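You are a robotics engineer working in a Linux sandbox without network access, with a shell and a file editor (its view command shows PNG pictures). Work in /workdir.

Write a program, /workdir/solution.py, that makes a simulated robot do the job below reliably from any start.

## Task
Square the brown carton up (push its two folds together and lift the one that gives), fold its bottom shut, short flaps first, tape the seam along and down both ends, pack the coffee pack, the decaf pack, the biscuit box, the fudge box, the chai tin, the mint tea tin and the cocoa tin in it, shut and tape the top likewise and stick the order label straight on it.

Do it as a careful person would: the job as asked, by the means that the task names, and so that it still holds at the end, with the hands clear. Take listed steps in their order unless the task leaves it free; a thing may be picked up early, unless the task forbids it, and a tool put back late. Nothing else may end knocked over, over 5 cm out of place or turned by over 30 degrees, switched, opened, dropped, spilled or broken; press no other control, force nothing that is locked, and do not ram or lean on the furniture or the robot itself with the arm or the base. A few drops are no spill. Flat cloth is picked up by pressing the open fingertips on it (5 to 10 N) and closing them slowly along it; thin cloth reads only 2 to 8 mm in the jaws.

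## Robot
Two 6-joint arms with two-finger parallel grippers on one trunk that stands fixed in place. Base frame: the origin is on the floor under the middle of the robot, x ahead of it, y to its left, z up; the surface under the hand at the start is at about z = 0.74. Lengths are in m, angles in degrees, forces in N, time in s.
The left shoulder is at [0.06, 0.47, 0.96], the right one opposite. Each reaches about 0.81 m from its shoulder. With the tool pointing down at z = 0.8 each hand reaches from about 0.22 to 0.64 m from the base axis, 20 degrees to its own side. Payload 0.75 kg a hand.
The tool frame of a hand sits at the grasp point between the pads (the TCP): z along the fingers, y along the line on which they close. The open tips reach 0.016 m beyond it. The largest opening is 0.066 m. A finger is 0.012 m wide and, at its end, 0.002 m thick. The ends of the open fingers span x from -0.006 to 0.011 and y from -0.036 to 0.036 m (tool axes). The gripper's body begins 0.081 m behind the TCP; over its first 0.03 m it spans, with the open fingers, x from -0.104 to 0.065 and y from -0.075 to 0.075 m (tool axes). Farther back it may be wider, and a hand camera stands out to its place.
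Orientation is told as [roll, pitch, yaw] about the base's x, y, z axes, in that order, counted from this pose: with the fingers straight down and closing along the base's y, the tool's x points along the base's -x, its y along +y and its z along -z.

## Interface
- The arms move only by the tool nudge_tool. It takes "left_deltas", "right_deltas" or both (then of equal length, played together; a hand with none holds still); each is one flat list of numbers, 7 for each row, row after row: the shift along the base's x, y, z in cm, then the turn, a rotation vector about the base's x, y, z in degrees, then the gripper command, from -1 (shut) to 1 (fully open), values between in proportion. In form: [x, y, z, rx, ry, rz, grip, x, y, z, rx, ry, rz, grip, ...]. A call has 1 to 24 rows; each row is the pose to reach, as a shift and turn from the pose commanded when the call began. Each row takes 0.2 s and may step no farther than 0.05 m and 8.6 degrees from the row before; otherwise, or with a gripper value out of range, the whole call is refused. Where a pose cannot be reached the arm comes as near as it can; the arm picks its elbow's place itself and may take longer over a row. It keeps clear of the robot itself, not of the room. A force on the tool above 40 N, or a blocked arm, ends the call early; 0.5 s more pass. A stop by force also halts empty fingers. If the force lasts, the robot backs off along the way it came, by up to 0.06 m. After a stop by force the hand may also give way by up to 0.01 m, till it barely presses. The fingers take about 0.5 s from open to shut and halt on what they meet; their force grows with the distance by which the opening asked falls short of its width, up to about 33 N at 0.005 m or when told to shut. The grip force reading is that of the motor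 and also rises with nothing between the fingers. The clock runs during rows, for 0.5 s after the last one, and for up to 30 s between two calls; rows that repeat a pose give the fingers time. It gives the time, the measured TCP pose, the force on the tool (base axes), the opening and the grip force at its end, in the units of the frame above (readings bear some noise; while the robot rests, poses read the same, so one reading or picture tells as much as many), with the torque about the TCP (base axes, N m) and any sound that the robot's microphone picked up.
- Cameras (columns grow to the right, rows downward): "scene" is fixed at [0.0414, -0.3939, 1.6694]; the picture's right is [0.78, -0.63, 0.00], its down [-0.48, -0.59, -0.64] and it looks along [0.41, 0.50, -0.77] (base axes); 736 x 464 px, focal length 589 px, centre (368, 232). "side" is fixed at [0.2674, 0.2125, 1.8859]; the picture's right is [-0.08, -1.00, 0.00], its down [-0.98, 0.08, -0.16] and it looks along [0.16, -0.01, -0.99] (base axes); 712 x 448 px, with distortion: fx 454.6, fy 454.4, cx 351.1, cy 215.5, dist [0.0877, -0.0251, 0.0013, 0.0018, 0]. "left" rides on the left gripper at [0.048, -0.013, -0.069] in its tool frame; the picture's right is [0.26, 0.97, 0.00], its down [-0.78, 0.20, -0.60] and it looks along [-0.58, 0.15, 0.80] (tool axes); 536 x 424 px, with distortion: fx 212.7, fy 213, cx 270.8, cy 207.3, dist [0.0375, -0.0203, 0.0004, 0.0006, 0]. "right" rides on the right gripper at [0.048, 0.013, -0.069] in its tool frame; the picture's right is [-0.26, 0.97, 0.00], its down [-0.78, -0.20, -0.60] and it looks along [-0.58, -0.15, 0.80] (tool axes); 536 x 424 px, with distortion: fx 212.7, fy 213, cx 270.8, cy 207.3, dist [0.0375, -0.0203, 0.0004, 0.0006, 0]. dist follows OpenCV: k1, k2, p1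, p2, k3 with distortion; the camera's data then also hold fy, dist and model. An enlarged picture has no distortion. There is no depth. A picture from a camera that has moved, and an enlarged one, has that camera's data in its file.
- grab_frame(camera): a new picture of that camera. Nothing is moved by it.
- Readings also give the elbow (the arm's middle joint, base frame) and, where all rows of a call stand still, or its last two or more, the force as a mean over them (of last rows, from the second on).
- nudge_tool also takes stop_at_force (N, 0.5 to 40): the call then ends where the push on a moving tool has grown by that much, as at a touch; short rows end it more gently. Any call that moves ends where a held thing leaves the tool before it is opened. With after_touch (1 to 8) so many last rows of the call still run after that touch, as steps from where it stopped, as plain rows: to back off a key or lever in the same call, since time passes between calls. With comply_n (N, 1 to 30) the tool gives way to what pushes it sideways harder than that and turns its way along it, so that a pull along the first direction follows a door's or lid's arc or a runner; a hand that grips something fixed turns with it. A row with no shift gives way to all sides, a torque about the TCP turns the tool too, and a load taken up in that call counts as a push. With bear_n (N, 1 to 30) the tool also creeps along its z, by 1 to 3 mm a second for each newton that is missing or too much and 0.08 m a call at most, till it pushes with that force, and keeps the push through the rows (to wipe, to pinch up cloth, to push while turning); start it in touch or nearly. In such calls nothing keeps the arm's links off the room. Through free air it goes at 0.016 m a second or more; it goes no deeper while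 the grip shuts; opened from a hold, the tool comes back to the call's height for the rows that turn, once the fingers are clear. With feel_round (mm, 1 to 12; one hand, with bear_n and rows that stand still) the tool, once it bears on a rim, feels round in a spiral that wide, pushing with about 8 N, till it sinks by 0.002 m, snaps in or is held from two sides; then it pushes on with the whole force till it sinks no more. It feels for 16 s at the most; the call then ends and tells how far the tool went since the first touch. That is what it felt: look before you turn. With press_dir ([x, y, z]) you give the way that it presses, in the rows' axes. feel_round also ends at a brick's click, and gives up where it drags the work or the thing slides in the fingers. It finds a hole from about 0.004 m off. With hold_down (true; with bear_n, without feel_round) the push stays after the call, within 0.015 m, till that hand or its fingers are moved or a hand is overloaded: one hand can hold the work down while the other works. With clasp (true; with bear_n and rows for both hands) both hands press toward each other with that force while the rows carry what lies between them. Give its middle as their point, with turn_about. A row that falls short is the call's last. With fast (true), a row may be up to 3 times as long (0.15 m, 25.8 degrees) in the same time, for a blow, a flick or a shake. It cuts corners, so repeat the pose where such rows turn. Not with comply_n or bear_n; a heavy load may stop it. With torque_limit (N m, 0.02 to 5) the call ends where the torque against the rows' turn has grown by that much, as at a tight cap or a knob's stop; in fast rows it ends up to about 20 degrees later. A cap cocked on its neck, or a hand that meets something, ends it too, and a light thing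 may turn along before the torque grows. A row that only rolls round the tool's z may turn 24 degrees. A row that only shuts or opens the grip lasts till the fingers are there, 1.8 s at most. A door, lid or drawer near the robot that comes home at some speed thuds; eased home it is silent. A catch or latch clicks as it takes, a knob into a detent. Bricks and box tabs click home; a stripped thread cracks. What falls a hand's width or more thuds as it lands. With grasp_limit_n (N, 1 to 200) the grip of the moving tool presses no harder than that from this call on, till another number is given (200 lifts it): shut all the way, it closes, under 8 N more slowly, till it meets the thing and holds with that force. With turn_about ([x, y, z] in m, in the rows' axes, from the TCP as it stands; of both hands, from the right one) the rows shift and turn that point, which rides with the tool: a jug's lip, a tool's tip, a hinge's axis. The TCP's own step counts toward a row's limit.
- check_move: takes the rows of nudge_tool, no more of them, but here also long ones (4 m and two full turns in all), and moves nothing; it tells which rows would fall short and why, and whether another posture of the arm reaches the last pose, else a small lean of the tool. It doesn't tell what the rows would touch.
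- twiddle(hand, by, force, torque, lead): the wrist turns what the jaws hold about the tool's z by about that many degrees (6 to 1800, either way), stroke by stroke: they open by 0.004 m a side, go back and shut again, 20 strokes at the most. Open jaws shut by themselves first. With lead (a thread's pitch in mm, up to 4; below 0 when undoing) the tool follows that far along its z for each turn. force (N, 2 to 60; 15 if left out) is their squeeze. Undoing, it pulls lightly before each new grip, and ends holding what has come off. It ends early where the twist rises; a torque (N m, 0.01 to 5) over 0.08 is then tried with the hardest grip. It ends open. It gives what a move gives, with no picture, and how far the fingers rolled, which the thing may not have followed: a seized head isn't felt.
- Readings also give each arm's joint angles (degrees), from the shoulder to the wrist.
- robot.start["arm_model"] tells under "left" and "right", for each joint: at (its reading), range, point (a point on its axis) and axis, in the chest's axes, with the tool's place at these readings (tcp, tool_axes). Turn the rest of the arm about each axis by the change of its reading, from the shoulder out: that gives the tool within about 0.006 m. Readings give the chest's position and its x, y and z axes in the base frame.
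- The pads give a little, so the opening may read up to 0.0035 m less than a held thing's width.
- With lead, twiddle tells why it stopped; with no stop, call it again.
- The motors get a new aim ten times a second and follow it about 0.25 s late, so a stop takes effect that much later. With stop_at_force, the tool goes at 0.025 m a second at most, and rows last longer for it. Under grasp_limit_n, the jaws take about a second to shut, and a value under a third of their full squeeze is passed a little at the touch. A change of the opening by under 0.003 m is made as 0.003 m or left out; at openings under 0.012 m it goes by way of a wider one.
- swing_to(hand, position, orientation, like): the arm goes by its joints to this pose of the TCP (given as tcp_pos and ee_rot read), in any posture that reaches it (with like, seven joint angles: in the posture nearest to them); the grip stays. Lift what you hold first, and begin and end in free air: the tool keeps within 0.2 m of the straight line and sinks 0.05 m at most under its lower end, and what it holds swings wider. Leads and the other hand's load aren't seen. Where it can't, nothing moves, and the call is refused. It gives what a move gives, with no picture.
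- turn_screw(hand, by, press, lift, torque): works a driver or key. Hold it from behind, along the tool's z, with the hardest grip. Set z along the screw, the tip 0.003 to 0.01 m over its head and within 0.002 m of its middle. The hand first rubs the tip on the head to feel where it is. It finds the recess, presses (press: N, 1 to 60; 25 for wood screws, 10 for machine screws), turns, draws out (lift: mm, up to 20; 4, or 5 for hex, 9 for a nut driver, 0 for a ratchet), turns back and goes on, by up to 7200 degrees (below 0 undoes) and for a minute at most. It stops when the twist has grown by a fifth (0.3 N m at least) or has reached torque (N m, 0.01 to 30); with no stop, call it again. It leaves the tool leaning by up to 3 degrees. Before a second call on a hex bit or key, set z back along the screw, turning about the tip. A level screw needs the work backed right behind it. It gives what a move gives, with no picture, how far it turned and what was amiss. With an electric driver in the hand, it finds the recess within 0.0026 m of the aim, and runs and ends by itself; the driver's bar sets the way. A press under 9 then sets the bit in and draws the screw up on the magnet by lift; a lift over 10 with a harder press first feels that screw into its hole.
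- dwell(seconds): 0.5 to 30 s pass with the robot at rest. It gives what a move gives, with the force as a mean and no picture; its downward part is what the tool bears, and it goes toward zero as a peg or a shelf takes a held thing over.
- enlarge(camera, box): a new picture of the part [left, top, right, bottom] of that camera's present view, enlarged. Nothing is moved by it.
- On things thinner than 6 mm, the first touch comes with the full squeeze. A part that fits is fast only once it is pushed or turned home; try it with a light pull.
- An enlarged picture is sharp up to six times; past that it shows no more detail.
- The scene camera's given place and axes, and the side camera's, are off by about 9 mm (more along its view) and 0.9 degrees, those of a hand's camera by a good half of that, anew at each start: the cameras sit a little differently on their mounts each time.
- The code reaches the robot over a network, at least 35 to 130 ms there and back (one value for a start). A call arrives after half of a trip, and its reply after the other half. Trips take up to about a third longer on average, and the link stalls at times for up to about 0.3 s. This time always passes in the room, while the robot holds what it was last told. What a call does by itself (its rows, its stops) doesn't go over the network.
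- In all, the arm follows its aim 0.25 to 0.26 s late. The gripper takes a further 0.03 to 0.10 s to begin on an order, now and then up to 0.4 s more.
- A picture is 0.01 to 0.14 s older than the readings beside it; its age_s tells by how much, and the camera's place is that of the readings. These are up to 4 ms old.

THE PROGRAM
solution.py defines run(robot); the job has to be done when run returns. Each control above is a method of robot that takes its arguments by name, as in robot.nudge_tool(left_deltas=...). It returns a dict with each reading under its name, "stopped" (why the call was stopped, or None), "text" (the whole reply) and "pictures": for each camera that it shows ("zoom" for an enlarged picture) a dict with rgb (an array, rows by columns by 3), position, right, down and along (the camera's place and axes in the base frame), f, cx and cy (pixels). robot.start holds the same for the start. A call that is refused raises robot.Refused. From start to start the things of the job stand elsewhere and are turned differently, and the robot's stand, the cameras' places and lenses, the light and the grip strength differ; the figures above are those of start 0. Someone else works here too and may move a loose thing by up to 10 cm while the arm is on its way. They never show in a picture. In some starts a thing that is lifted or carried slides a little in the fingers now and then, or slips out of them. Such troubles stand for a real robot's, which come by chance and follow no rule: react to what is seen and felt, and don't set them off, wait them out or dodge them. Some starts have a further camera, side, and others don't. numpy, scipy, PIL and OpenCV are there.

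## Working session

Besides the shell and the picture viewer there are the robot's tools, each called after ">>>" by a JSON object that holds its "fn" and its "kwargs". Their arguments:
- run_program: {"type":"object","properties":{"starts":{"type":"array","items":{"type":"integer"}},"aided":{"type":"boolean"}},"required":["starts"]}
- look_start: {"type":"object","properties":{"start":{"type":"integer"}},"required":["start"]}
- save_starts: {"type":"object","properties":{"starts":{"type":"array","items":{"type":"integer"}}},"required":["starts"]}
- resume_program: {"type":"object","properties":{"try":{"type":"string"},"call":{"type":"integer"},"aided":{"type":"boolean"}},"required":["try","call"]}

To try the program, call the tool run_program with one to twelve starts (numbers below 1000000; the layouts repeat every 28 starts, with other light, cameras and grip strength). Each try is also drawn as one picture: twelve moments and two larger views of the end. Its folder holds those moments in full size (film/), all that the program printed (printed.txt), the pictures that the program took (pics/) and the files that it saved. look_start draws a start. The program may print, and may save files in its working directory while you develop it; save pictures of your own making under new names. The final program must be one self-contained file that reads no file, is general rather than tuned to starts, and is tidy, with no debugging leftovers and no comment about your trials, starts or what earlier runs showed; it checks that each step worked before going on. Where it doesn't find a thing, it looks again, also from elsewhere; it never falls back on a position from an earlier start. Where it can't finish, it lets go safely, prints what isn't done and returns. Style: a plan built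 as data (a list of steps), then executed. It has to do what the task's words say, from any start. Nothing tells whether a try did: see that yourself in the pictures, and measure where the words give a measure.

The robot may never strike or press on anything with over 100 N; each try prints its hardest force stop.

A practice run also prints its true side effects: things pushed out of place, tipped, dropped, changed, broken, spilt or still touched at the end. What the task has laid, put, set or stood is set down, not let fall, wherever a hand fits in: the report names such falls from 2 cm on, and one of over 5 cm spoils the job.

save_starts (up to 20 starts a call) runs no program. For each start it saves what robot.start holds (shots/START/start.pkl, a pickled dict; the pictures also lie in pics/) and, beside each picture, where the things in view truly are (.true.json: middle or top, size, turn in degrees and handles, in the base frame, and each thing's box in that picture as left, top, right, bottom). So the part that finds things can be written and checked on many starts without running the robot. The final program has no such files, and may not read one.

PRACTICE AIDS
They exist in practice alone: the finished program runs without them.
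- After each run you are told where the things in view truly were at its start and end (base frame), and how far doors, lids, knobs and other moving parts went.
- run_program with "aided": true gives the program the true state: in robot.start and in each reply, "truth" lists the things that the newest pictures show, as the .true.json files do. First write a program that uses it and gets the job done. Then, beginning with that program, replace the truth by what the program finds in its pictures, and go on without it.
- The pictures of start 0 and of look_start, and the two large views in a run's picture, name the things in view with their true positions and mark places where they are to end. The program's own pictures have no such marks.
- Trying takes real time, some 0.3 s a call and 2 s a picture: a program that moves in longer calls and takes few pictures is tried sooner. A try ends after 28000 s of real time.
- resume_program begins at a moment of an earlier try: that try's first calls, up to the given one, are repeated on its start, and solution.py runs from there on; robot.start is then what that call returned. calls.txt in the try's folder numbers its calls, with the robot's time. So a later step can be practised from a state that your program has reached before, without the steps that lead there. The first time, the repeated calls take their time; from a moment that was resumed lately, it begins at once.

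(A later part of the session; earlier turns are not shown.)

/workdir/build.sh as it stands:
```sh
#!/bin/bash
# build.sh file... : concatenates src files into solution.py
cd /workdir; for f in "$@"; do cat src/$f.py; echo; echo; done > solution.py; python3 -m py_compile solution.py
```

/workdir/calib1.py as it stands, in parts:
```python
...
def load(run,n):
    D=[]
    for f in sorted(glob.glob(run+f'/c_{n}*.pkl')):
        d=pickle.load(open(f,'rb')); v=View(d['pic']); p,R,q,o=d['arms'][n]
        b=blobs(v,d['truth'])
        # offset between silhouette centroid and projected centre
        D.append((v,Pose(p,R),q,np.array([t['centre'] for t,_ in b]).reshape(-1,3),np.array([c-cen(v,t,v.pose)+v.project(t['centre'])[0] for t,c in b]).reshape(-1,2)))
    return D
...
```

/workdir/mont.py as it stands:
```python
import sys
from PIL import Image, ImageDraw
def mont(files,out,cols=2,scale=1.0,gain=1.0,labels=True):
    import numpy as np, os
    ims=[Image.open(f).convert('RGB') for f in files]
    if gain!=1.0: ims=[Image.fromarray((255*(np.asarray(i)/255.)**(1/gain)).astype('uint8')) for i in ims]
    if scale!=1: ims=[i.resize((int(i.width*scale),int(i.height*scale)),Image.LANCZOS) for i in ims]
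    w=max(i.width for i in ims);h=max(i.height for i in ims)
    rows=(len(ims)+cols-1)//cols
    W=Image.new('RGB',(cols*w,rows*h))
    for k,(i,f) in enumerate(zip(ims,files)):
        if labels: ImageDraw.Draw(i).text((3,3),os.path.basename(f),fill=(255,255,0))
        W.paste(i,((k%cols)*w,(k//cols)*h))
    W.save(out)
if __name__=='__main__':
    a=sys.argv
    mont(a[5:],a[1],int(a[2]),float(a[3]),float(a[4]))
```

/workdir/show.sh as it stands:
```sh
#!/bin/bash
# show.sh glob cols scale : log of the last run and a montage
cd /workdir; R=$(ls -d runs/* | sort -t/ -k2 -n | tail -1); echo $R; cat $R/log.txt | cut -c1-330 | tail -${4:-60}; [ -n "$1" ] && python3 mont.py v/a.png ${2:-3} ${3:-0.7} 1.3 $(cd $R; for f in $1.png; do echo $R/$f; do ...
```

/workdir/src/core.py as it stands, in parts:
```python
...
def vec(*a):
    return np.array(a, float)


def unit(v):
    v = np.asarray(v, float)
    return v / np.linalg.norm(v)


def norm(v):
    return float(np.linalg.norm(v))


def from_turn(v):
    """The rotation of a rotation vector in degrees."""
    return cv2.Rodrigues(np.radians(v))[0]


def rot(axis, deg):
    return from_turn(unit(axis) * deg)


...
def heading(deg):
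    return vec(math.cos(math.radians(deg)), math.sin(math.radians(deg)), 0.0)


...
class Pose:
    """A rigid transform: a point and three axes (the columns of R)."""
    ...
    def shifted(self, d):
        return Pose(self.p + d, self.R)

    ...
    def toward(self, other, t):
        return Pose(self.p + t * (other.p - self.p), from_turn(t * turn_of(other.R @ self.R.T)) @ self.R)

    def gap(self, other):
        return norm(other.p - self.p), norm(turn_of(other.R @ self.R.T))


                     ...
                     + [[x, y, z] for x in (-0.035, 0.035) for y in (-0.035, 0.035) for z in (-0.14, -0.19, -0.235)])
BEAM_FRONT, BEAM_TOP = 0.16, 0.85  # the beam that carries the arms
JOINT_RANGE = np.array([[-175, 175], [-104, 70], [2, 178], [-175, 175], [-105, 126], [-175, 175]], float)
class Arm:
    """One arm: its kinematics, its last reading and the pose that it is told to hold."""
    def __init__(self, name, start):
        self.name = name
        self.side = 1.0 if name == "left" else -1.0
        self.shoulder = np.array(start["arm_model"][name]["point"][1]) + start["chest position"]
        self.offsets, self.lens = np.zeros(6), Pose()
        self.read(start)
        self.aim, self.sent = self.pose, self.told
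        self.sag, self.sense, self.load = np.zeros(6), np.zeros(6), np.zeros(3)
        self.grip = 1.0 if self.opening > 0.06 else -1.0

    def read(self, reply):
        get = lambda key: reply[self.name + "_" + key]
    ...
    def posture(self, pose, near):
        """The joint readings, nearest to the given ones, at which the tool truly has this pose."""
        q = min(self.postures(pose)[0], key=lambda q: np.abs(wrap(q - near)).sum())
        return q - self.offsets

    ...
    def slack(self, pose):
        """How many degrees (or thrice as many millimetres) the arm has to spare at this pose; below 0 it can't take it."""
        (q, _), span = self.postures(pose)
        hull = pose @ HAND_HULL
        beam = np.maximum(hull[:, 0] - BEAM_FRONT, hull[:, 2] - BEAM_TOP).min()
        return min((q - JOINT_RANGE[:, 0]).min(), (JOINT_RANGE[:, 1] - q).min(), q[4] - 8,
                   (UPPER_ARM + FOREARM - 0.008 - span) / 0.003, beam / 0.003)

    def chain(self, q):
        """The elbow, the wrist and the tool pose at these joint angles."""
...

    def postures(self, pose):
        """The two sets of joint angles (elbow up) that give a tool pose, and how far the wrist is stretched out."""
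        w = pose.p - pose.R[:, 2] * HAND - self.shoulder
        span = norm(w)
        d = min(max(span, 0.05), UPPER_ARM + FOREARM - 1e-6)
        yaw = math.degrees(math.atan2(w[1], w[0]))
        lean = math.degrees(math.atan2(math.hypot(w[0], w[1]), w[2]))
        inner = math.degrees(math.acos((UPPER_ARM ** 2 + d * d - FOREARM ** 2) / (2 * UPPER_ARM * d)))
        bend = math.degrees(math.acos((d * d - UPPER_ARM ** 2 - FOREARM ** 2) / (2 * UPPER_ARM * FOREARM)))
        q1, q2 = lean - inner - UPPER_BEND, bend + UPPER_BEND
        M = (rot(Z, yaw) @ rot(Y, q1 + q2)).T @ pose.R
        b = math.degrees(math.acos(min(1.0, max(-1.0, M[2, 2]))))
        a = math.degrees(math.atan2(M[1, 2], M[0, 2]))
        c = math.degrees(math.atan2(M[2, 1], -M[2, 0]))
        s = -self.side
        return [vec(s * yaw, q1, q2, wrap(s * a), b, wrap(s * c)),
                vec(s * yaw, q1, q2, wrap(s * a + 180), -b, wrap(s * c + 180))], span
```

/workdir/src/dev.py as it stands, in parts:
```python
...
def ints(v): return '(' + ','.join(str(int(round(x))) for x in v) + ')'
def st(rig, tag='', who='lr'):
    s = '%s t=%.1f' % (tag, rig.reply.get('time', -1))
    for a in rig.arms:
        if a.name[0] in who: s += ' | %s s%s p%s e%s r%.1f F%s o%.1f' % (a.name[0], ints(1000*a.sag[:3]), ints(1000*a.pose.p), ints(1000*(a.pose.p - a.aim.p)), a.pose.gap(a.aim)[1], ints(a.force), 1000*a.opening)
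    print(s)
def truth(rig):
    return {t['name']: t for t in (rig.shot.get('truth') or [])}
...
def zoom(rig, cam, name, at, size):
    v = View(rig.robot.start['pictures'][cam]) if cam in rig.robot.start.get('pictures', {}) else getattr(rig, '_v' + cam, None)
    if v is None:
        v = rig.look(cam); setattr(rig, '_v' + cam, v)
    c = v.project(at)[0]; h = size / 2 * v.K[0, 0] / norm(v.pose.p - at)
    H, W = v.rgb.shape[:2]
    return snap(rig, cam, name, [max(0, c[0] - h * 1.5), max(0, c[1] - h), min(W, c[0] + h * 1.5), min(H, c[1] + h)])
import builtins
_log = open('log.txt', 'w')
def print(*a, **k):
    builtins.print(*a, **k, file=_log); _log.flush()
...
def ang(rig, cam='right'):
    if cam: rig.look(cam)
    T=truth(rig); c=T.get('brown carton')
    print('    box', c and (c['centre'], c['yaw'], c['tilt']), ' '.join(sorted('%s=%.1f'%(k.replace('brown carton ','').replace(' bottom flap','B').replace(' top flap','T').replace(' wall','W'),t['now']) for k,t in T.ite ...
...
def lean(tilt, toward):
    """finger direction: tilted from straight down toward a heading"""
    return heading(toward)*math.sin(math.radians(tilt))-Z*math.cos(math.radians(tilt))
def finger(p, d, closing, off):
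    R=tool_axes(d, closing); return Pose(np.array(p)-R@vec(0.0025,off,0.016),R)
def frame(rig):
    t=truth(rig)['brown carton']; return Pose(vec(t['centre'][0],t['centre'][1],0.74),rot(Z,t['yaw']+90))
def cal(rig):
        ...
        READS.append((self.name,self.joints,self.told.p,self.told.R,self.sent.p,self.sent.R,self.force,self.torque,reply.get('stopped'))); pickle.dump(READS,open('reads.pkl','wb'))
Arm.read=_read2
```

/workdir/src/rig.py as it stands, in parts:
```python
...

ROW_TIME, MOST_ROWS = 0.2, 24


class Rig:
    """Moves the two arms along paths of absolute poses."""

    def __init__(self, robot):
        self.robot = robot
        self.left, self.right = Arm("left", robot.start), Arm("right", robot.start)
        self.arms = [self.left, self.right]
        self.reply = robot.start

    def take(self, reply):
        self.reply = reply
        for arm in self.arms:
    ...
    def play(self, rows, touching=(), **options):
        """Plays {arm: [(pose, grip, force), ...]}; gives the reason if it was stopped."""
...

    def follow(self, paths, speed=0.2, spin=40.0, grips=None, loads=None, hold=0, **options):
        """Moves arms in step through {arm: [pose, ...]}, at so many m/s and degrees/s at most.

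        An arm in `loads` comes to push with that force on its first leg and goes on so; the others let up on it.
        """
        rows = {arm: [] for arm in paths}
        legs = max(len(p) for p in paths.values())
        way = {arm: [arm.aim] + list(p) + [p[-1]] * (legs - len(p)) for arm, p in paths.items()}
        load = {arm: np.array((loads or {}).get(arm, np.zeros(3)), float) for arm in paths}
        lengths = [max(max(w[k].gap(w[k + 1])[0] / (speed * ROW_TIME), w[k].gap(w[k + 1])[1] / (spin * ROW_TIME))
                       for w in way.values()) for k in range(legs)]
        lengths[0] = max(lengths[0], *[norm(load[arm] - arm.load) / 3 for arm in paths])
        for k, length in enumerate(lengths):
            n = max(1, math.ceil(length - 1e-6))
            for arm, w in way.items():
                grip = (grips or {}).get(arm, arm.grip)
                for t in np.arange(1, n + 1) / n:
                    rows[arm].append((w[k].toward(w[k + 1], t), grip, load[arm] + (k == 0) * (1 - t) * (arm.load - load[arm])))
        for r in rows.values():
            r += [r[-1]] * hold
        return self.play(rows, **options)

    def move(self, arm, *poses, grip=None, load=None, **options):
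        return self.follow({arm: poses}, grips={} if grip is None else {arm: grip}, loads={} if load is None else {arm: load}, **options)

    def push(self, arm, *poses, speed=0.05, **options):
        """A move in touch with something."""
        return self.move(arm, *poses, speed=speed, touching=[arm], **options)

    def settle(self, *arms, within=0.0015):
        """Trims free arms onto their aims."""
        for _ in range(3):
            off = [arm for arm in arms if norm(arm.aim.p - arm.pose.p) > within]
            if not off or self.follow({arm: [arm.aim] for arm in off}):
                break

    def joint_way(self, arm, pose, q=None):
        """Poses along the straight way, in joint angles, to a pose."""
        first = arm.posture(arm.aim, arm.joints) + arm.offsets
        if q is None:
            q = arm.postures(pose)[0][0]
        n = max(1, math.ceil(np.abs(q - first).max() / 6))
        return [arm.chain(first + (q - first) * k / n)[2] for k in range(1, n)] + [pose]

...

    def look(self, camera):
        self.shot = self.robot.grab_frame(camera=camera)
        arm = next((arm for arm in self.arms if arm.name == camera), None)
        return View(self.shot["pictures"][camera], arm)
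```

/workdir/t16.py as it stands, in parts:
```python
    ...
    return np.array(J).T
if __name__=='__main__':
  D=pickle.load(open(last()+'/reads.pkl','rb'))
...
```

>>> {"fn": "resume_program", "kwargs": {"try": "030_start6", "call": 15, "aided": true}}

```text
start 6: the program ran to its end; ended at 76 s after 20 calls; force stops 0; side effects: tp carton back is still touched; tp carton front bottom is still touched; picture: runs/033_start6/film.png
truly, at the start (base frame, m): brown carton middle [0.5, -0.035, 0.742], turned -90.0 degrees; coffee pack middle [0.401, 0.21, 0.757], turned 21.0 degrees; brown carton inside top [0.455, -0.035, 0.828], turned -90.0 degrees; decaf pack middle [0.561, 0.382, 0.757], turned -132.0 degrees; biscuit box middle [0.56, 0.18, 0.755], turned -88.0 degrees; fudge box middle [0.663, 0.158, 0.754], turned 84.0 degrees; chai tin middle [0.681, 0.352, 0.758], turned -111.0 degrees; mint tea tin middle [0.443, 0.369, 0.758], turned 122.0 degrees; cocoa tin middle [0.357, 0.319, 0.758], turned 59.0 degrees; order label middle [0.745, -0.42, 0.815], turned -90.0 degrees; brown carton front bottom flap middle [0.406, -0.035, 0.742], turned to 0.0 degrees (shut 90.0, open 0.0); brown carton left bottom flap middle [0.41, 0.0, 0.749], turned to 0.0 degrees (shut 90.0, open 0.0); brown carton back bottom flap middle [0.406, -0.205, 0.752], turned to 0.0 degrees (shut 90.0, open 0.0); brown carton left wall middle [0.5, 0.0, 0.749], turned to 2.0 degrees (shut 90.0, open 0.0); brown carton back wall middle [0.5, -0.205, 0.752], turned to 178.0 degrees (shut 90.0, open 0.0); brown carton left top flap middle [0.59, 0.0, 0.749], turned to 0.0 degrees (shut 90.0, open 0.0)
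truly, at the end (base frame, m): brown carton middle [0.515, -0.032, 0.742], turned -92.0 degrees; coffee pack middle [0.401, 0.21, 0.757], turned 21.0 degrees; brown carton inside top [0.47, -0.03, 0.829], turned -92.0 degrees; decaf pack middle [0.561, 0.382, 0.757], turned -132.0 degrees; biscuit box middle [0.56, 0.18, 0.755], turned -88.0 degrees; fudge box middle [0.663, 0.158, 0.754], turned 84.0 degrees; chai tin middle [0.681, 0.352, 0.758], turned -111.0 degrees; mint tea tin middle [0.443, 0.369, 0.758], turned 122.0 degrees; cocoa tin middle [0.357, 0.319, 0.758], turned 59.0 degrees; order label middle [0.745, -0.42, 0.815], turned -90.0 degrees; brown carton front bottom flap middle [0.421, -0.028, 0.742], turned to -0.0 degrees (shut 90.0, open 0.0); brown carton right wall middle [0.508, -0.208, 0.808], turned to 49.9 degrees (shut 90.0, open 0.0); brown carton right bottom flap middle [0.418, -0.204, 0.807], turned to -0.0 degrees (shut 90.0, open 0.0); brown carton back wall middle [0.51, -0.141, 0.876], turned to 130.1 degrees (shut 90.0, open 0.0); brown carton back bottom flap middle [0.417, -0.137, 0.876], turned to 0.0 degrees (shut 90.0, open 0.0); brown carton left bottom flap middle [0.428, 0.038, 0.81], turned to 0.1 degrees (shut 90.0, open 0.0)
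truly, parts that move: brown carton front bottom flap turns from 90 (shut) to 0 (open) degrees: 0 at the start, 0 to 0 on the way, -0 at the end; brown carton left bottom flap turns from 90 (shut) to 0 (open) degrees: 0 at the start, 0 to 0.1 on the way, 0.1 at the end; brown carton back bottom flap turns from 90 (shut) to 0 (open) degrees: 0 at the start, 0 to 0 on the way, 0 at the end; brown carton left wall turns from 90 (shut) to 0 (open) degrees: 2 at the start, 2 to 2 on the way, 2 at the end; brown carton back wall turns from 90 (shut) to 0 (open) degrees: 178 at the start, 57.3 to 178 on the way, 130.1 at the end; brown carton left top flap turns from 90 (shut) to 0 (open) degrees: 0 at the start, 0 to 0 on the way, 0 at the end; brown carton right wall turns from 90 (shut) to 0 (open) degrees: 117.1 at the start, 49.9 to 122.7 on the way, 49.9 at the end; brown carton right bottom flap turns from 90 (shut) to 0 (open) degrees: -0 at the start, -0 to -0 on the way, -0 at the end
```

```bash
cd /workdir; ./show.sh
```

```text
runs/033_start6
hold 3 22.4
    box ([0.515, -0.034, 0.742], -93.0, 0) backB=0.0 backW=62.9 frontB=-0.0 rightB=-0.0 rightT=-0.0 rightW=117.1
rest 28.8
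    box ([0.515, -0.034, 0.742], -93.0, 0) backB=0.0 backW=129.2 frontB=-0.0 leftB=0.1 rightB=-0.0 rightW=50.8
hold 6 31.2
    box ([0.515, -0.034, 0.742], -93.0, 0) backB=0.0 backW=58.7 frontB=-0.0 rightB=-0.0 rightT=-0.0 rightW=121.3
rest 40.4
    box ([0.515, -0.033, 0.742], -93.0, 0) backB=0.0 backW=129.7 frontB=-0.0 leftB=0.1 rightB=-0.0 rightW=50.3
hold 15 42.8
    box ([0.515, -0.033, 0.742], -93.0, 0) backB=0.0 backW=57.9 frontB=-0.0 rightB=-0.0 rightT=-0.0 rightW=122.1
rest 60.8
    box ([0.515, -0.033, 0.742], -93.0, 0) backB=0.0 backW=129.2 frontB=-0.0 leftB=0.1 rightB=0.0 rightW=50.8
rest 65.4
    box ([0.515, -0.032, 0.742], -92.0, 0) backB=0.0 backW=128.8 frontB=-0.0 leftB=0.1 rightB=-0.0 rightW=51.2
    box ([0.515, -0.032, 0.742], -92.0, 0) backB=0.0 backW=130.1 frontB=-0.0 leftB=0.1 rightB=-0.0 rightW=49.9
```

```bash
cd /workdir; cat > src/exp.py <<'EOF'
START=6
def experiment(robot):
    rig = Rig(robot); L, R = rig.arms; cal(rig); rig.look('scene')
    F=frame(rig); yaw=math.degrees(math.atan2(F.R[1,0],F.R[0,0]))
    R.sag[:3]=vec(5,0,-2)/1000
    hook=lambda y,z: finger(F@vec(-0.045,-0.29+y,z),lean(50,70+yaw),heading(70+yaw),-0.034)
    def arc(a,r=0.14,out=0.006):
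        c,s=math.cos(math.radians(a)),math.sin(math.radians(a))
        return hook(0.17-r*c-out*s,0.0035+r*s-out*c)
    def off():
        rig.push(R,*[arc(a) for a in (110,100,90)],arc(90).shifted(vec(0,-0.16,0.0)),speed=0.15); print('rest',rig.reply['time']); ang(rig,'scene')
    def on(top):
        t=[t for t in rig.shot['truth'] if t['name'].endswith('back wall')][0]; now=180-t['now']
        rig.push(R,arc(now-12,0.2),arc(now-12),*[arc(a) for a in np.linspace(now,top,8)],speed=0.15)
    for hold,top in ((15,126),(0,133),(0,133),(5,0)):
        print('hold',hold,rig.reply['time']); ang(rig,'scene')
        if hold: robot.dwell(seconds=hold)
        off()
        if top: on(top)
    robot.dwell(seconds=10); ang(rig,'scene')
EOF
./build.sh core see calib rig dev exp
```

```text
(no output)
```

>>> {"fn": "resume_program", "kwargs": {"try": "030_start6", "call": 15, "aided": true}}

```text
start 6: the program crashed; ended at 41 s after 5 calls; force stops 0; side effects: tp carton front bottom is still touched; picture: runs/034_start6/film.png
truly, at the start (base frame, m): brown carton middle [0.5, -0.035, 0.742], turned -90.0 degrees; coffee pack middle [0.401, 0.21, 0.757], turned 21.0 degrees; brown carton inside top [0.455, -0.035, 0.828], turned -90.0 degrees; decaf pack middle [0.561, 0.382, 0.757], turned -132.0 degrees; biscuit box middle [0.56, 0.18, 0.755], turned -88.0 degrees; fudge box middle [0.663, 0.158, 0.754], turned 84.0 degrees; chai tin middle [0.681, 0.352, 0.758], turned -111.0 degrees; mint tea tin middle [0.443, 0.369, 0.758], turned 122.0 degrees; cocoa tin middle [0.357, 0.319, 0.758], turned 59.0 degrees; order label middle [0.745, -0.42, 0.815], turned -90.0 degrees; brown carton front bottom flap middle [0.406, -0.035, 0.742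], turned to 0.0 degrees (shut 90.0, open 0.0); brown carton left bottom flap middle [0.41, 0.0, 0.749], turned to 0.0 degrees (shut 90.0, open 0.0); brown carton back bottom flap middle [0.406, -0.205, 0.752], turned to 0.0 degrees (shut 90.0, open 0.0); brown carton left wall middle [0.5, 0.0, 0.749], turned to 2.0 degrees (shut 90.0, open 0.0); brown carton back wall middle [0.5, -0.205, 0.752], turned to 178.0 degrees (shut 90.0, open 0.0); brown carton left top flap middle [0.59, 0.0, 0.749], turned to 0.0 degrees (shut 90.0, open 0.0)
truly, at the end (base frame, m): brown carton middle [0.515, -0.034, 0.742], turned -93.0 degrees; coffee pack middle [0.401, 0.21, 0.757], turned 21.0 degrees; brown carton inside top [0.47, -0.031, 0.829], turned -93.0 degrees; decaf pack middle [0.561, 0.382, 0.757], turned -132.0 degrees; biscuit box middle [0.56, 0.18, 0.755], turned -88.0 degrees; fudge box middle [0.663, 0.158, 0.754], turned 84.0 degrees; chai tin middle [0.681, 0.352, 0.758], turned -111.0 degrees; mint tea tin middle [0.443, 0.369, 0.758], turned 122.0 degrees; cocoa tin middle [0.357, 0.319, 0.758], turned 59.0 degrees; order label middle [0.745, -0.42, 0.815], turned -90.0 degrees; brown carton front bottom flap middle [0.421, -0.029, 0.742], turned to -0.0 degrees (shut 90.0, open 0.0); brown carton right bottom flap middle [0.417, -0.19, 0.818], turned to -0.0 degrees (shut 90.0, open 0.0); brown carton right wall middle [0.506, -0.194, 0.818], turned to 62.5 degrees (shut 90.0, open 0.0); brown carton left bottom flap middle [0.429, 0.053, 0.82], turned to 0.1 degrees (shut 90.0, open 0.0); brown carton back bottom flap middle [0.417, -0.107, 0.896], turned to 0.0 degrees (shut 90.0, open 0.0); brown carton right top flap middle [0.596, -0.199, 0.818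], turned to -0.0 degrees (shut 90.0, open 0.0)
truly, parts that move: brown carton front bottom flap turns from 90 (shut) to 0 (open) degrees: 0 at the start, 0 to 0 on the way, -0 at the end; brown carton left bottom flap turns from 90 (shut) to 0 (open) degrees: 0 at the start, 0 to 0.1 on the way, 0.1 at the end; brown carton back bottom flap turns from 90 (shut) to 0 (open) degrees: 0 at the start, 0 to 0 on the way, 0 at the end; brown carton left wall turns from 90 (shut) to 0 (open) degrees: 2 at the start, 2 to 2 on the way, 2 at the end; brown carton back wall turns from 90 (shut) to 0 (open) degrees: 178 at the start, 62.1 to 178 on the way, 62.1 at the end; brown carton left top flap turns from 90 (shut) to 0 (open) degrees: 0 at the start, 0 to 0 on the way, 0 at the end; brown carton right wall turns from 90 (shut) to 0 (open) degrees: 117.1 at the start, 62.5 to 117.9 on the way, 62.5 at the end; brown carton right bottom flap turns from 90 (shut) to 0 (open) degrees: -0 at the start, -0 to -0 on the way, -0 at the end
Traceback (most recent call last):
  File "solution.py", line 697, in run
    try: experiment(robot)
         ~~~~~~~~~~^^^^^^^
  File "solution.py", line 761, in experiment
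    if top: on(top)
            ~~^^^^^
  File "solution.py", line 755, in on
    t=[t for t in rig.shot['truth'] if t['name'].endswith('back wall')][0]; now=180-t['now']
      ~~~~~~~~~~~~~~~~~~~~~~~~~~~~~~~~~~~~~~~~~~~~~~~~~~~~~~~~~~~~~~~~~^^^
IndexError: list index out of range
```

```bash
cd /workdir; ./show.sh
```

```text
runs/034_start6
hold 15 22.4
    box ([0.515, -0.034, 0.742], -93.0, 0) backB=0.0 backW=62.9 frontB=-0.0 rightB=-0.0 rightT=-0.0 rightW=117.1
rest 40.8
    box ([0.515, -0.034, 0.742], -93.0, 0) backB=0.0 frontB=-0.0 leftB=0.1 rightB=-0.0 rightT=-0.0 rightW=62.6
```

```bash
cd /workdir; python3 - <<'EOF'
import json,glob,pickle,numpy as np
seen={}
for f in sorted(glob.glob('runs/03*/a?.pkl')):
    d=pickle.load(open(f,'rb'))
    T={t['name']:t for t in d['truth']}
    if f.startswith('runs/031') and 'a3' in f:
        for t in d['truth']:
            if 'carton' in t['name']: print({k:v for k,v in t.items() if k not in('box','moves','shut_open')})
for f in sorted(glob.glob('shots/*/pics/*.true.json')):
    T=json.load(open(f)); T=T if isinstance(T,list) else T.get('things',T)
    T={t['name']:t for t in T}
    c=T.get('brown carton')
    if not c or c['yaw']!=-90: continue
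    for k,t in T.items():
        if 'pivot' in t and k not in seen:
            seen[k]=1; print(k,np.round(np.array(t['pivot'])-c['centre'],3),t['axis'],np.round(np.array(t['centre'])-c['centre'],3),t['now'])
EOF
```

```text
{'name': 'brown carton', 'centre': [0.531, 0.021, 0.742], 'size': [0.24, 0.101, 0.004], 'yaw': -96.0, 'tilt': 0, 'foot_top_z': [0.74, 0.743]}
{'name': 'brown carton inside', 'top': [0.487, 0.026, 0.828], 'size': [0.228, 0.158], 'yaw': -96.0}
{'name': 'brown carton right bottom flap', 'centre': [0.429, -0.095, 0.828], 'handles': [[0.394, -0.09, 0.801]], 'axis': [0.01, 0.05, -1.0], 'pivot': [0.472, -0.1, 0.828], 'now': 0.0}
{'name': 'brown carton front bottom flap', 'centre': [0.438, 0.031, 0.743], 'handles': [[0.407, 0.073, 0.744]], 'axis': [0.1, 0.99, 0.0], 'pivot': [0.481, 0.026, 0.742], 'now': 1.3}
{'name': 'brown carton right wall', 'centre': [0.518, -0.104, 0.829], 'axis': [-0.99, 0.1, 0.0], 'pivot': [0.519, -0.098, 0.743], 'now': 87.0}
{'name': 'brown carton right top flap', 'centre': [0.608, -0.114, 0.828], 'handles': [[0.642, -0.117, 0.828]], 'axis': [-0.01, -0.05, 1.0], 'pivot': [0.565, -0.109, 0.828], 'now': 0.0}
{'name': 'brown carton back bottom flap', 'centre': [0.437, 0.022, 0.915], 'handles': [[0.398, -0.013, 0.915]], 'axis': [-0.1, -0.99, 0.0], 'pivot': [0.48, 0.018, 0.915], 'now': 0.0}
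{'name': 'brown carton back wall', 'centre': [0.53, 0.012, 0.915], 'axis': [-0.99, 0.1, 0.0], 'pivot': [0.518, -0.107, 0.913], 'now': 93.0}
brown carton back bottom flap [-0.051 -0.17   0.01 ] [0.0, -1.0, 0.0] [-0.094 -0.17   0.01 ] 0.0
brown carton front bottom flap [-0.051  0.     0.   ] [0.0, 1.0, 0.0] [-0.094  0.     0.   ] 0.0
brown carton left bottom flap [-0.047  0.035  0.007] [0.0, -1.0, 0.03] [-0.09   0.035  0.007] 0.0
brown carton back wall [ 0.    -0.29   0.008] [-1.0, 0.0, 0.0] [ 0.   -0.17  0.01] 178.0
brown carton left wall [ 0.    -0.05   0.008] [-1.0, 0.0, 0.0] [0.    0.035 0.007] 2.0
brown carton right wall [ 0.    -0.12   0.001] [-1.0, 0.0, 0.0] [ 0.    -0.205  0.003] 2.0
brown carton back top flap [ 0.051 -0.17   0.01 ] [0.0, 1.0, 0.0] [ 0.094 -0.17   0.01 ] 0.0
brown carton right bottom flap [-0.047 -0.205  0.003] [0.0, 1.0, -0.03] [-0.09  -0.205  0.003] -0.0
brown carton left top flap [0.047 0.035 0.007] [0.0, 1.0, -0.03] [0.09  0.035 0.007] 0.0
```

```bash
cd /workdir; cat tools.py; python3 - <<'EOF'
import re
s=open('src/rig.py').read()
old=s[s.index("    def follow("):s.index("    def move(")]
new='''    def follow(self, paths, speed=0.2, spin=40.0, grips=None, loads=None, hold=0, **options):
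        """Moves arms in step through {arm: [pose, ...]}, at so many m/s and degrees/s at most.

        `loads` gives the force with which an arm is to push, for all of its poses or for each; the others let up.
        """
        rows = {arm: [] for arm in paths}
        legs = max(len(p) for p in paths.values())
        filled = lambda first, rest: [first] + list(rest) + [rest[-1]] * (legs - len(rest))
        way = {arm: filled(arm.aim, p) for arm, p in paths.items()}
        load = {arm: filled(arm.load, np.atleast_2d((loads or {}).get(arm, np.zeros(3)))) for arm in paths}
        for k in range(legs):
            gaps = np.array([[*way[arm][k].gap(way[arm][k + 1]), norm(load[arm][k + 1] - load[arm][k])] for arm in paths])
            n = max(1, math.ceil((gaps / vec(speed, spin, 15.0)).max() / ROW_TIME - 1e-6))
            for arm in paths:
                grip = (grips or {}).get(arm, arm.grip)
                rows[arm] += [(way[arm][k].toward(way[arm][k + 1], t), grip, (1 - t) * load[arm][k] + t * load[arm][k + 1])
                              for t in np.arange(1, n + 1) / n]
        for r in rows.values():
            r += [r[-1]] * hold
        return self.play(rows, **options)

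'''
open('src/rig.py','w').write(s.replace(old,new))
EOF
cat >> src/dev.py <<'EOF'
def boxframe(rig, cam=None, show=True):
    """true box frame: x long (left wall +), y (back wall +), z bottom->top"""
    from scipy.optimize import least_squares
    if cam: rig.look(cam)
    T={k.replace('brown carton ',''):t for k,t in truth(rig).items() if 'pivot' in t}
    phi=[t['now'] if k!='back wall' else 180-t['now'] for k,t in T.items() if 'wall' in k]
    def model(phi):
        c,s=math.cos(math.radians(phi)),math.sin(math.radians(phi)); u=vec(-c,s,0); n=vec(s,c,0); m={}
        for e,sg in (('bottom',-1),('top',1)):
            m['front %s flap'%e]=(-0.085*u+vec(0,-0.00175,0.051*sg),-sg*X); m['back %s flap'%e]=(0.085*u+vec(0,0.00175,0.051*sg),sg*X)
            m['right %s flap'%e]=(-0.12*X-0.00175*n+0.047*sg*Z,sg*u); m['left %s flap'%e]=(0.12*X+0.00175*n+0.047*sg*Z,-sg*u)
        m['right wall']=(-0.12*X-0.085*u,-Z); m['back wall']=(-0.12*X+0.085*u,-Z); m['left wall']=(0.12*X+0.085*u,-Z)
        return m
    def res(x):
        P=Pose(x[:3],from_turn(x[3:6])); m=model(x[6])
        return np.concatenate([np.r_[P@m[k][0]-t['pivot'],0.05*(P.R@m[k][1]-t['axis'])] for k,t in T.items()]+[[(x[6]-p)*0.01 for p in phi],[(x[6]-90)*1e-5]])
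    if not T: print('    no box'); return None
    best=min((least_squares(res,np.r_[0.45,0,0.85,r,90]) for r in ([70,70,70],[0,0,0],[170,0,0],[0,170,0],[0,0,170],[120,120,0])),key=lambda r:r.cost)
    x=best.x; B=Pose(x[:3],from_turn(x[3:6])); rig.phi=x[6]
    if show: print('    B%s hd%.1f up%s phi%.1f res%.1f'%(ints(1000*B.p),math.degrees(math.atan2(B.R[1,0],B.R[0,0])),ints(100*B.R[:,2]),x[6],1000*np.abs(best.fun).max()),' '.join(sorted('%s=%d'%(k.replace(' bottom flap','B').replace(' top flap','T'),round(t['now'])) for k,t in T.items() if 'flap' in k)))
    return B
def jp(arm, poses, q=None):
    q=arm.postures(poses[0])[0][0] if q is None else q; Q=[]
    for p in poses: q=arm.posture(p,q); Q.append(q)
    Q=np.array(Q); print('  jp',arm.name,ints(Q[0]),ints(Q[-1]),'min',ints(Q.min(0)),'max',ints(Q.max(0)),'slack %.0f'%min(arm.slack(p) for p in poses))
EOF
cat > t18.py <<'EOF'
from tools import *
import pickle
exec(open('src/dev.py').read().replace("_log = open('log.txt', 'w')","import sys; _log=sys.stdout").replace("Arm.read=_read2",""))
start=pickle.load(open('shots/0/start.pkl','rb'))
L,R=Arm('left',start),Arm('right',start)
if __name__=='__main__':
    B0=Pose(vec(0.515,-0.035,0.828),np.column_stack([Y,Z,X]))
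    for sg in (1,-1):
        for arm,s in ((L,1),(R,-1)):
            h=finger(vec(s*0.1235,0.045,0),vec(-s*math.cos(0.35),0,math.sin(0.35)),sg*Y,0)
            path=[Pose(B0.p+vec(-0.095*t,0,0.085*min(1,3*t)),rot(Y,90*t)@B0.R)@h for t in np.linspace(0,1,10)]
            print(sg,np.round(path[-1].R[:,0],2)); jp(arm,path)
EOF
python3 t18.py
```

```text
import sys,pickle,json,glob,os
sys.path.insert(0,'/workdir/src')
_src=''.join(open(f'/workdir/src/{n}.py').read()+'\n' for n in ('core','see','calib','rig'))
exec(_src)
from PIL import Image
np.set_printoptions(precision=4, suppress=True, linewidth=200)
def load_pic(path):
    d=json.load(open(path+'.json')); d['rgb']=np.asarray(Image.open(path+'.png').convert('RGB')); return View(d)
def ortho(view,frame,xr,yr,res):
    xs=np.arange(xr[0],xr[1],res); ys=np.arange(yr[1],yr[0],-res)
    G=np.stack(np.meshgrid(xs,ys),-1).reshape(-1,2)
    px=view.project(frame@np.column_stack([G,np.zeros(len(G))])).reshape(len(ys),len(xs),2).astype('float32')
    return cv2.remap(view.rgb,px[...,0]-0.5,px[...,1]-0.5,cv2.INTER_CUBIC)
def last(k=-1): return sorted(glob.glob('/workdir/runs/*'),key=lambda s:int(os.path.basename(s).split('_')[0]))[k]
def corners(t):
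    s=np.array(t['size'])/2
    C=np.array([[a,b,c] for a in(-1,1) for b in(-1,1) for c in(-1,1)])*s
    return Pose(t['centre'],rot(Z,t['yaw']))@C
def fit_boxes(v,things,quiet=True):
    H,W=v.rgb.shape[:2]
    ts=[t for t in things if 'box' in t and 'size' in t and 'carton' not in t['name'] and 'gun' not in t['name'] and t.get('tilt',0)==0]
    def res(x):
        P=Pose(v.pose.p+x[:3],from_turn(x[3:]*100)@v.pose.R); r=[]
        for t in ts:
            px=v.project(corners(t),P); b=np.r_[px.min(0),px.max(0)]
            m=(np.array(t['box'])>1)&(np.array(t['box'])<np.array([W,H,W,H])-2)
            r.append((b-t['box'])*m)
        return np.r_[np.concatenate(r),x[:3]*20]
    s=least_squares(res,np.zeros(6),loss='soft_l1',f_scale=1.0)
    s=least_squares(res,s.x,loss='cauchy',f_scale=1.0)
    return s.x[:3],s.x[3:]*100,s.fun[:-3].reshape(-1,4)
1 [ 0.    0.34 -0.94]
  jp left (25,46,101,130,67,114) (24,33,97,89,59,-125) min (24,29,97,89,51,-171) max (25,46,104,130,67,175) slack -0
1 [-0.    0.34  0.94]
  jp right (16,44,107,122,73,-66) (15,30,104,85,66,50) min (15,26,104,85,59,-66) max (16,44,109,122,73,50) slack 26
-1 [-0.   -0.34  0.94]
  jp left (25,46,101,130,67,-65) (24,33,97,89,59,54) min (24,30,97,89,52,-65) max (25,46,103,130,67,54) slack 24
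-1 [ 0.   -0.34 -0.94]
  jp right (16,44,108,123,74,114) (15,29,103,85,66,-129) min (15,25,103,85,59,-173) max (16,44,110,123,74,174) slack 1
```

```bash
cd /workdir; python3 - <<'EOF'
s=open('src/core.py').read()
s=s.replace('''BEAM_FRONT, BEAM_TOP''','''# balls (x, y, z, radius) that cover one finger, counted from its pad, and the rest of the hand, in tool axes
FINGER_BALLS = np.array([[0.0025, 0.001, 0.011, 0.006], [0.002, 0.006, -0.012, 0.010], [0, 0.011, -0.036, 0.014], [0, 0.015, -0.06, 0.019]])
HAND_BALLS = np.array([[0, y, -0.098, 0.026] for y in (-0.055, -0.02, 0.02, 0.055)]
                      + [[0.045, 0, -0.078, 0.028], [-0.082, 0, -0.12, 0.035], [-0.045, 0, -0.11, 0.02],
                         [0, 0, -0.14, 0.042], [0, 0, -0.19, 0.045], [0, 0, -0.22, 0.048]])
BEAM_FRONT, BEAM_TOP''',1)
s=s.replace('''        self.grip = 1.0 if self.opening > 0.06 else -1.0
''','''        self.grip = 1.0 if self.opening > 0.06 else -1.0
        self.carried = np.zeros((0, 4))
''')
s=s.replace('''    def postures(self, pose):''','''    def balls(self, q, opening):
        """Balls that cover the arm at these joint angles, and what it carries."""
        elbow, wrist, tool = self.chain(q)
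        finger = FINGER_BALLS + vec(0, opening / 2, 0, 0)
        hand = np.vstack([finger, finger * vec(1, -1, 1, 1), HAND_BALLS, self.carried])
        share = np.linspace(0.2, 1, 5)[:, None]
        links = np.vstack([self.shoulder + share * (elbow - self.shoulder), wrist + share * (elbow - wrist)])
        return np.vstack([tool @ hand[:, :3], links]), np.r_[hand[:, 3], np.full(len(links), 0.045)]

    def postures(self, pose):''')
open('src/core.py','w').write(s)
s=open('src/rig.py').read()
old=s[s.index("    def joint_way("):s.index("    def look(")]
new='''    def clearance(self, arm, opening):
        """A function that gives the free room round an arm at some joint angles."""
        other = self.arms[arm is self.left]
        others, radii = other.balls(other.joints + other.offsets, other.opening)
        blocks = self.obstacles()
        at, axes, half = (np.array(part) for part in zip(*[(pose.p, pose.R, np.array(size) / 2) for pose, size in blocks]))

        def room(q):
            points, own = arm.balls(q, opening)
            beyond = np.abs((points - at[:, None]) @ axes) - half[:, None]
            apart = np.linalg.norm(np.maximum(beyond, 0), axis=2) + np.minimum(beyond.max(2), 0)
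            between = np.linalg.norm(points - others[:, None], axis=2) - radii[:, None] - 0.01
            return (np.vstack([apart, between]) - own).min()
        return room

    def route(self, arm, pose, opening, margin=0.025):
        """Poses along a free way to a pose, straight in the joint angles but for a detour or two; nothing if there is none."""
        room = self.clearance(arm, opening)
        first, last = arm.posture(arm.aim, arm.joints) + arm.offsets, arm.postures(pose)[0][0]
        ends = [(q, room(q) - 0.002) for q in (first, last)]
        steps = lambda a, b, size: np.linspace(a, b, 1 + math.ceil(np.abs((b - a) * JOINT_SWEEP).max() / size + 1e-6))[1:]
        needed = lambda q: min(margin, *[spare + 0.0008 * max(0, np.abs((q - end) * JOINT_SWEEP).max() - 3) for end, spare in ends])
        free = lambda a, b: all(room(q) > needed(q) for size in (12, 2.5) for q in steps(a, b, size))
        length = lambda way: np.linalg.norm(np.diff(way, axis=0) * JOINT_SWEEP, axis=1).sum()
        dice = np.random.default_rng(0)
        detour = lambda t, spread: np.clip(first + t * (last - first) + dice.normal(0, spread, 6) * vec(1, 1, 1, 1.3, 1.3, 2), *EASY_RANGE.T)
        ways = [[first, last]] + sorted(([first, detour(dice.random(), dice.uniform(5, 30)), last] for _ in range(300)), key=length)
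        ways += sorted(([first, detour(0.1, 20), detour(0.9, 20), last] for _ in range(600)), key=length)
        for way in ways:
            if all(room(q) > margin for q in way[1:-1]) and all(free(a, b) for a, b in zip(way, way[1:])):
                return [arm.chain(q)[2] for a, b in zip(way, way[1:]) for q in steps(a, b, 4)][:-1] + [pose]
        return None

    def travel(self, arm, pose, *further, grip=None, **options):
        """Takes an arm clear of everything to a pose, and straight on through further ones."""
        way = self.route(arm, pose, max(arm.opening, 0.033 * (1 + (-1 if grip is None else grip))))
        if way is None:
            raise Failed("the %s hand has no free way" % arm.name)
        return self.move(arm, *way, *further, grip=grip, **options)

'''
s=s.replace(old,new)
s=s.replace('''ROW_TIME, MOST_ROWS = 0.2, 24
''','''ROW_TIME, MOST_ROWS = 0.2, 24
JOINT_SWEEP = vec(1, 1, 1, 0.6, 0.6, 0.55)  # how much each joint moves the hand, by comparison
EASY_RANGE = np.array([[-90, 110], [-60, 62], [25, 160], [-165, 165], [15, 118], [-168, 168]], float)


class Failed(Exception):
    """A step can't be done."""
''')
s=s.replace('''        self.reply = robot.start

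''','''        self.reply = robot.start
        self.obstacles = list

''',1)
open('src/rig.py','w').write(s)
EOF
cat >> src/dev.py <<'EOF'
FIXED=[(Pose(vec(0.5,0,0.64)),(1.2,2.4,0.2)),(Pose(vec(0,0,0.7)),(0.30,1.2,0.28)),(Pose(vec(0.86,0.1,0.85)),(0.2,0.7,0.25))]
def world(rig):
    """obstacles from the truth; rig.box = (pose,size) of the carton"""
    if not hasattr(rig,'known'): rig.known={}
    for k,t in truth(rig).items():
        if 'size' in t and 'centre' in t and 'carton' not in k: rig.known[k]=(Pose(t['centre'],rot(Z,t['yaw'])),t['size'])
    rig.obstacles=lambda: FIXED+list(rig.known.values())+([rig.box] if getattr(rig,'box',None) else [])
def back(pose,d): return pose.shifted(-d*pose.R[:,2])
EOF
cat > src/exp.py <<'EOF'
def square(rig):
    L,R=rig.arms
    F=frame(rig); yaw=math.degrees(math.atan2(F.R[1,0],F.R[0,0]))
    d=F.R@lean(49,0); up=F.R@unit(vec(1,0,1))
    pin=lambda x,z,y=-0.03: finger(F@vec(-0.137+x,y,z),d,up,-0.002)
    hook=lambda y,z: finger(F@vec(-0.035,-0.29+y,z),lean(50,70+yaw),heading(70+yaw),-0.034)
    def arc(a,r=0.16,out=0.006):
        c,s=math.cos(math.radians(a)),math.sin(math.radians(a))
        return hook(0.17-r*c-out*s,0.0035+r*s-out*c)
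    rig.travel(R,hook(-0.015,0.06)); rig.travel(L,pin(-0.015,0.06),grip=-1)
    rig.follow({L:[pin(-0.012,0.0075)],R:[hook(-0.012,0.004)]},speed=0.1); rig.settle(L,R); st(rig,'pre')
    rig.push(L,pin(0.005,0.0075),speed=0.03); rig.push(L,pin(0.010,0.003),speed=0.02); rig.push(L,L.aim,load=-8*Z); st(rig,'pin','l')
    rig.push(R,hook(0.008,0.0045),arc(12),speed=0.03)
    rig.push(R,*[arc(a) for a in (20,30,40)],*[arc(a,0.15) for a in (50,60,70,80,90)],*[arc(a,0.14) for a in (100,110,120,130,136)],speed=0.08); st(rig,'136'); ang(rig,'scene')
    rig.robot.dwell(seconds=8)
    rig.push(R,*[arc(a,0.14) for a in (130,120,110,100,90)],arc(90,0.14).shifted(vec(0,-0.07,0)),speed=0.12)
    rig.push(L,pin(-0.0,0.015),pin(-0.025,0.05))
def experiment(robot):
    rig = Rig(robot); L, R = rig.arms; cal(rig); rig.shot=robot.start; world(rig)
    square(rig)
    B=boxframe(rig,'scene'); rig.box=(B,(0.25,0.18,0.275)); world(rig)
    hand=lambda s,out: finger(vec(s*(0.1235+out),0.045,0),vec(-s*math.cos(0.35),0,math.sin(0.35)),-s*Y,0)
    for arm in (R,L): rig.travel(arm,B@hand(arm.side,0.04),B@hand(arm.side,0.012),grip=1)
    rig.settle(L,R); st(rig,'pre'); zoom(rig,'scene','a1',B.p,0.5)
    def carry(path,force,**o):
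        return rig.follow({a:[P@hand(a.side,0) for P in path] for a in rig.arms},loads={a:[-a.side*force*P.R[:,0] for P in path] for a in rig.arms},touching=rig.arms,**o)
    carry([B],0,speed=0.03); carry([B],7); st(rig,'clasp'); boxframe(rig,'scene')
    E=Pose(vec(0.42,-0.05,0.877),np.column_stack([Y,X,-Z]))
    path=[B.shifted(0.03*Z)]+[B.toward(E,t).shifted(Z*(0.03+0.04*math.sin(math.pi*t)**0.7-0.01*t)) for t in np.arange(1,10)/10]+[E.shifted(0.012*Z)]
    carry(path[:5],7,speed=0.1,spin=30); st(rig,'half'); boxframe(rig,'scene'); zoom(rig,'scene','a2',B.p,0.5)
    carry(path[5:],7,speed=0.1,spin=30); st(rig,'up'); boxframe(rig,'scene')
    carry([E],7,speed=0.03); st(rig,'down'); boxframe(rig,'scene')
    carry([E],0); rig.follow({a:[E@hand(a.side,0.04)] for a in rig.arms},speed=0.08); boxframe(rig,'scene'); zoom(rig,'scene','a3',E.p,0.5)
EOF
./build.sh core see calib rig dev exp
```

```text
(no output)
```

>>> {"fn": "run_program", "kwargs": {"starts": [6], "aided": true}}

```text
start 6: the program ran to its end; ended at 70 s after 37 calls; force stops 0; side effects: tp carton back top is still touched; picture: runs/035_start6/film.png
truly, at the start (base frame, m): brown carton middle [0.5, -0.035, 0.742], turned -90.0 degrees; coffee pack middle [0.401, 0.21, 0.757], turned 21.0 degrees; brown carton inside top [0.455, -0.035, 0.828], turned -90.0 degrees; decaf pack middle [0.561, 0.382, 0.757], turned -132.0 degrees; biscuit box middle [0.56, 0.18, 0.755], turned -88.0 degrees; fudge box middle [0.663, 0.158, 0.754], turned 84.0 degrees; chai tin middle [0.681, 0.352, 0.758], turned -111.0 degrees; mint tea tin middle [0.443, 0.369, 0.758], turned 122.0 degrees; cocoa tin middle [0.357, 0.319, 0.758], turned 59.0 degrees; order label middle [0.745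, -0.42, 0.815], turned -90.0 degrees; brown carton front bottom flap middle [0.406, -0.035, 0.742], turned to 0.0 degrees (shut 90.0, open 0.0); brown carton left bottom flap middle [0.41, 0.0, 0.749], turned to 0.0 degrees (shut 90.0, open 0.0); brown carton back bottom flap middle [0.406, -0.205, 0.752], turned to 0.0 degrees (shut 90.0, open 0.0); brown carton left wall middle [0.5, 0.0, 0.749], turned to 2.0 degrees (shut 90.0, open 0.0); brown carton back wall middle [0.5, -0.205, 0.752], turned to 178.0 degrees (shut 90.0, open 0.0); brown carton left top flap middle [0.59, 0.0, 0.749], turned to 0.0 degrees (shut 90.0, open 0.0)
truly, at the end (base frame, m): brown carton middle [0.394, -0.058, 0.742], turned -91.0 degrees; coffee pack middle [0.401, 0.21, 0.757], turned 21.0 degrees; decaf pack middle [0.561, 0.382, 0.757], turned -132.0 degrees; biscuit box middle [0.56, 0.18, 0.755], turned -88.0 degrees; fudge box middle [0.663, 0.158, 0.754], turned 84.0 degrees; chai tin middle [0.681, 0.352, 0.758], turned -111.0 degrees; mint tea tin middle [0.443, 0.369, 0.758], turned 122.0 degrees; cocoa tin middle [0.357, 0.319, 0.758], turned 59.0 degrees; order label middle [0.745, -0.42, 0.815], turned -90.0 degrees; brown carton right top flap middle [0.481, -0.212, 0.822], turned to -0.6 degrees (shut 90.0, open 0.0); brown carton left top flap middle [0.486, 0.032, 0.824], turned to 0.1 degrees (shut 90.0, open 0.0); brown carton back top flap middle [0.486, -0.119, 0.899], turned to 8.0 degrees (shut 90.0, open 0.0); brown carton left wall middle [0.396, 0.034, 0.824], turned to 69.5 degrees (shut 90.0, open 0.0); brown carton right wall middle [0.391, -0.209, 0.823], turned to 69.5 degrees (shut 90.0, open 0.0); brown carton back wall middle [0.393, -0.117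, 0.905], turned to 110.5 degrees (shut 90.0, open 0.0); brown carton left bottom flap middle [0.306, 0.036, 0.824], turned to 0.1 degrees (shut 90.0, open 0.0)
truly, parts that move: brown carton front bottom flap turns from 90 (shut) to 0 (open) degrees: 0 at the start, 0 to 0 on the way, -0 at the end; brown carton left bottom flap turns from 90 (shut) to 0 (open) degrees: 0 at the start, 0 to 0.2 on the way, 0.1 at the end; brown carton back bottom flap turns from 90 (shut) to 0 (open) degrees: 0 at the start, 0 to 0 on the way, 0 at the end; brown carton left wall turns from 90 (shut) to 0 (open) degrees: 2 at the start, 2 to 134.4 on the way, 69.5 at the end; brown carton back wall turns from 90 (shut) to 0 (open) degrees: 178 at the start, 45 to 178 on the way, 110.5 at the end; brown carton left top flap turns from 90 (shut) to 0 (open) degrees: 0 at the start, 0 to 0.1 on the way, 0.1 at the end; brown carton back top flap turns from 90 (shut) to 0 (open) degrees: 0 at the start, 0 to 8 on the way, 8 at the end; brown carton front top flap turns from 90 (shut) to 0 (open) degrees: 0 at the start, 0 to 0 on the way, 0 at the end
```

```bash
cd /workdir; ./show.sh 'a?' 2 0.8
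```

```text
runs/035_start6
pre t=10.3 | l s(1,-5,7) p(340,-67,759) e(-1,1,-1) r0.6 F(-2,9,3) o0.0 | r s(4,0,-2) p(470,-329,780) e(0,0,0) r0.1 F(-4,0,2) o65.9
pin t=13.9 | l s(1,-5,7) p(361,-69,753) e(-1,-2,-2) r0.7 F(0,-5,9) o0.0
136 t=22.7 | l s(1,-5,7) p(362,-69,754) e(0,-1,-1) r0.8 F(-1,0,8) o0.0 | r s(4,0,-2) p(475,-55,877) e(4,-5,-5) r0.8 F(-4,-5,3) o65.9
    box ([0.512, -0.034, 0.742], -92.0, 0) backB=0.0 backW=45.5 frontB=-0.0 rightB=-0.0 rightT=-0.0 rightW=134.5
    B(512,-32,829) hd87.5 up(100,-4,0) phi91.5 res0.6 backB=0 frontB=0 leftB=0 rightB=0 rightT=0
pre t=56.0 | l s(3,-1,7) p(516,119,874) e(0,-1,1) r0.5 F(-1,0,-3) o65.9 | r s(4,-1,2) p(503,-183,876) e(1,0,2) r0.4 F(0,0,-4) o65.9
clasp t=58.6 | l s(3,-1,7) p(520,112,875) e(5,4,1) r1.3 F(-4,5,3) o65.9 | r s(4,-1,2) p(508,-176,876) e(5,-5,2) r1.3 F(-4,-4,4) o65.9
    B(516,-32,829) hd87.2 up(100,-5,0) phi90.2 res0.7 leftB=0 leftT=0 rightB=0 rightT=0
half t=61.6 | l s(3,-1,7) p(508,104,945) e(5,4,-4) r1.0 F(1,4,-6) o65.9 | r s(4,-1,2) p(500,-183,950) e(5,-4,-2) r1.2 F(0,-3,-5) o65.9
    B(478,-39,910) hd88.1 up(81,-3,-59) phi90.0 res0.6 leftB=0 leftT=0 rightB=0 rightT=0
  >> t=65.2 heard: thud
up t=65.2 | l s(3,-1,7) p(461,84,895) e(-4,-6,3) r1.5 F(-5,4,2) o65.9 | r s(4,-1,2) p(476,-186,923) e(11,4,31) r2.6 F(-2,-2,22) o65.8
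    B(395,-58,829) hd88.6 up(100,-2,0) phi90.3 res0.7 backT=2 leftT=0 rightT=0
down t=66.4 | l s(3,-1,7) p(463,85,885) e(-2,-5,5) r1.4 F(-2,3,3) o65.9 | r s(4,-1,2) p(479,-185,922) e(14,5,42) r4.2 F(-4,-3,30) o65.9
    B(395,-58,829) hd88.6 up(100,-2,-1) phi90.6 res0.4 backT=3 leftT=0 rightT=0
    B(393,-87,823) hd88.7 up(100,-2,0) phi69.5 res0.5 backT=8 leftT=0 rightT=-1
```

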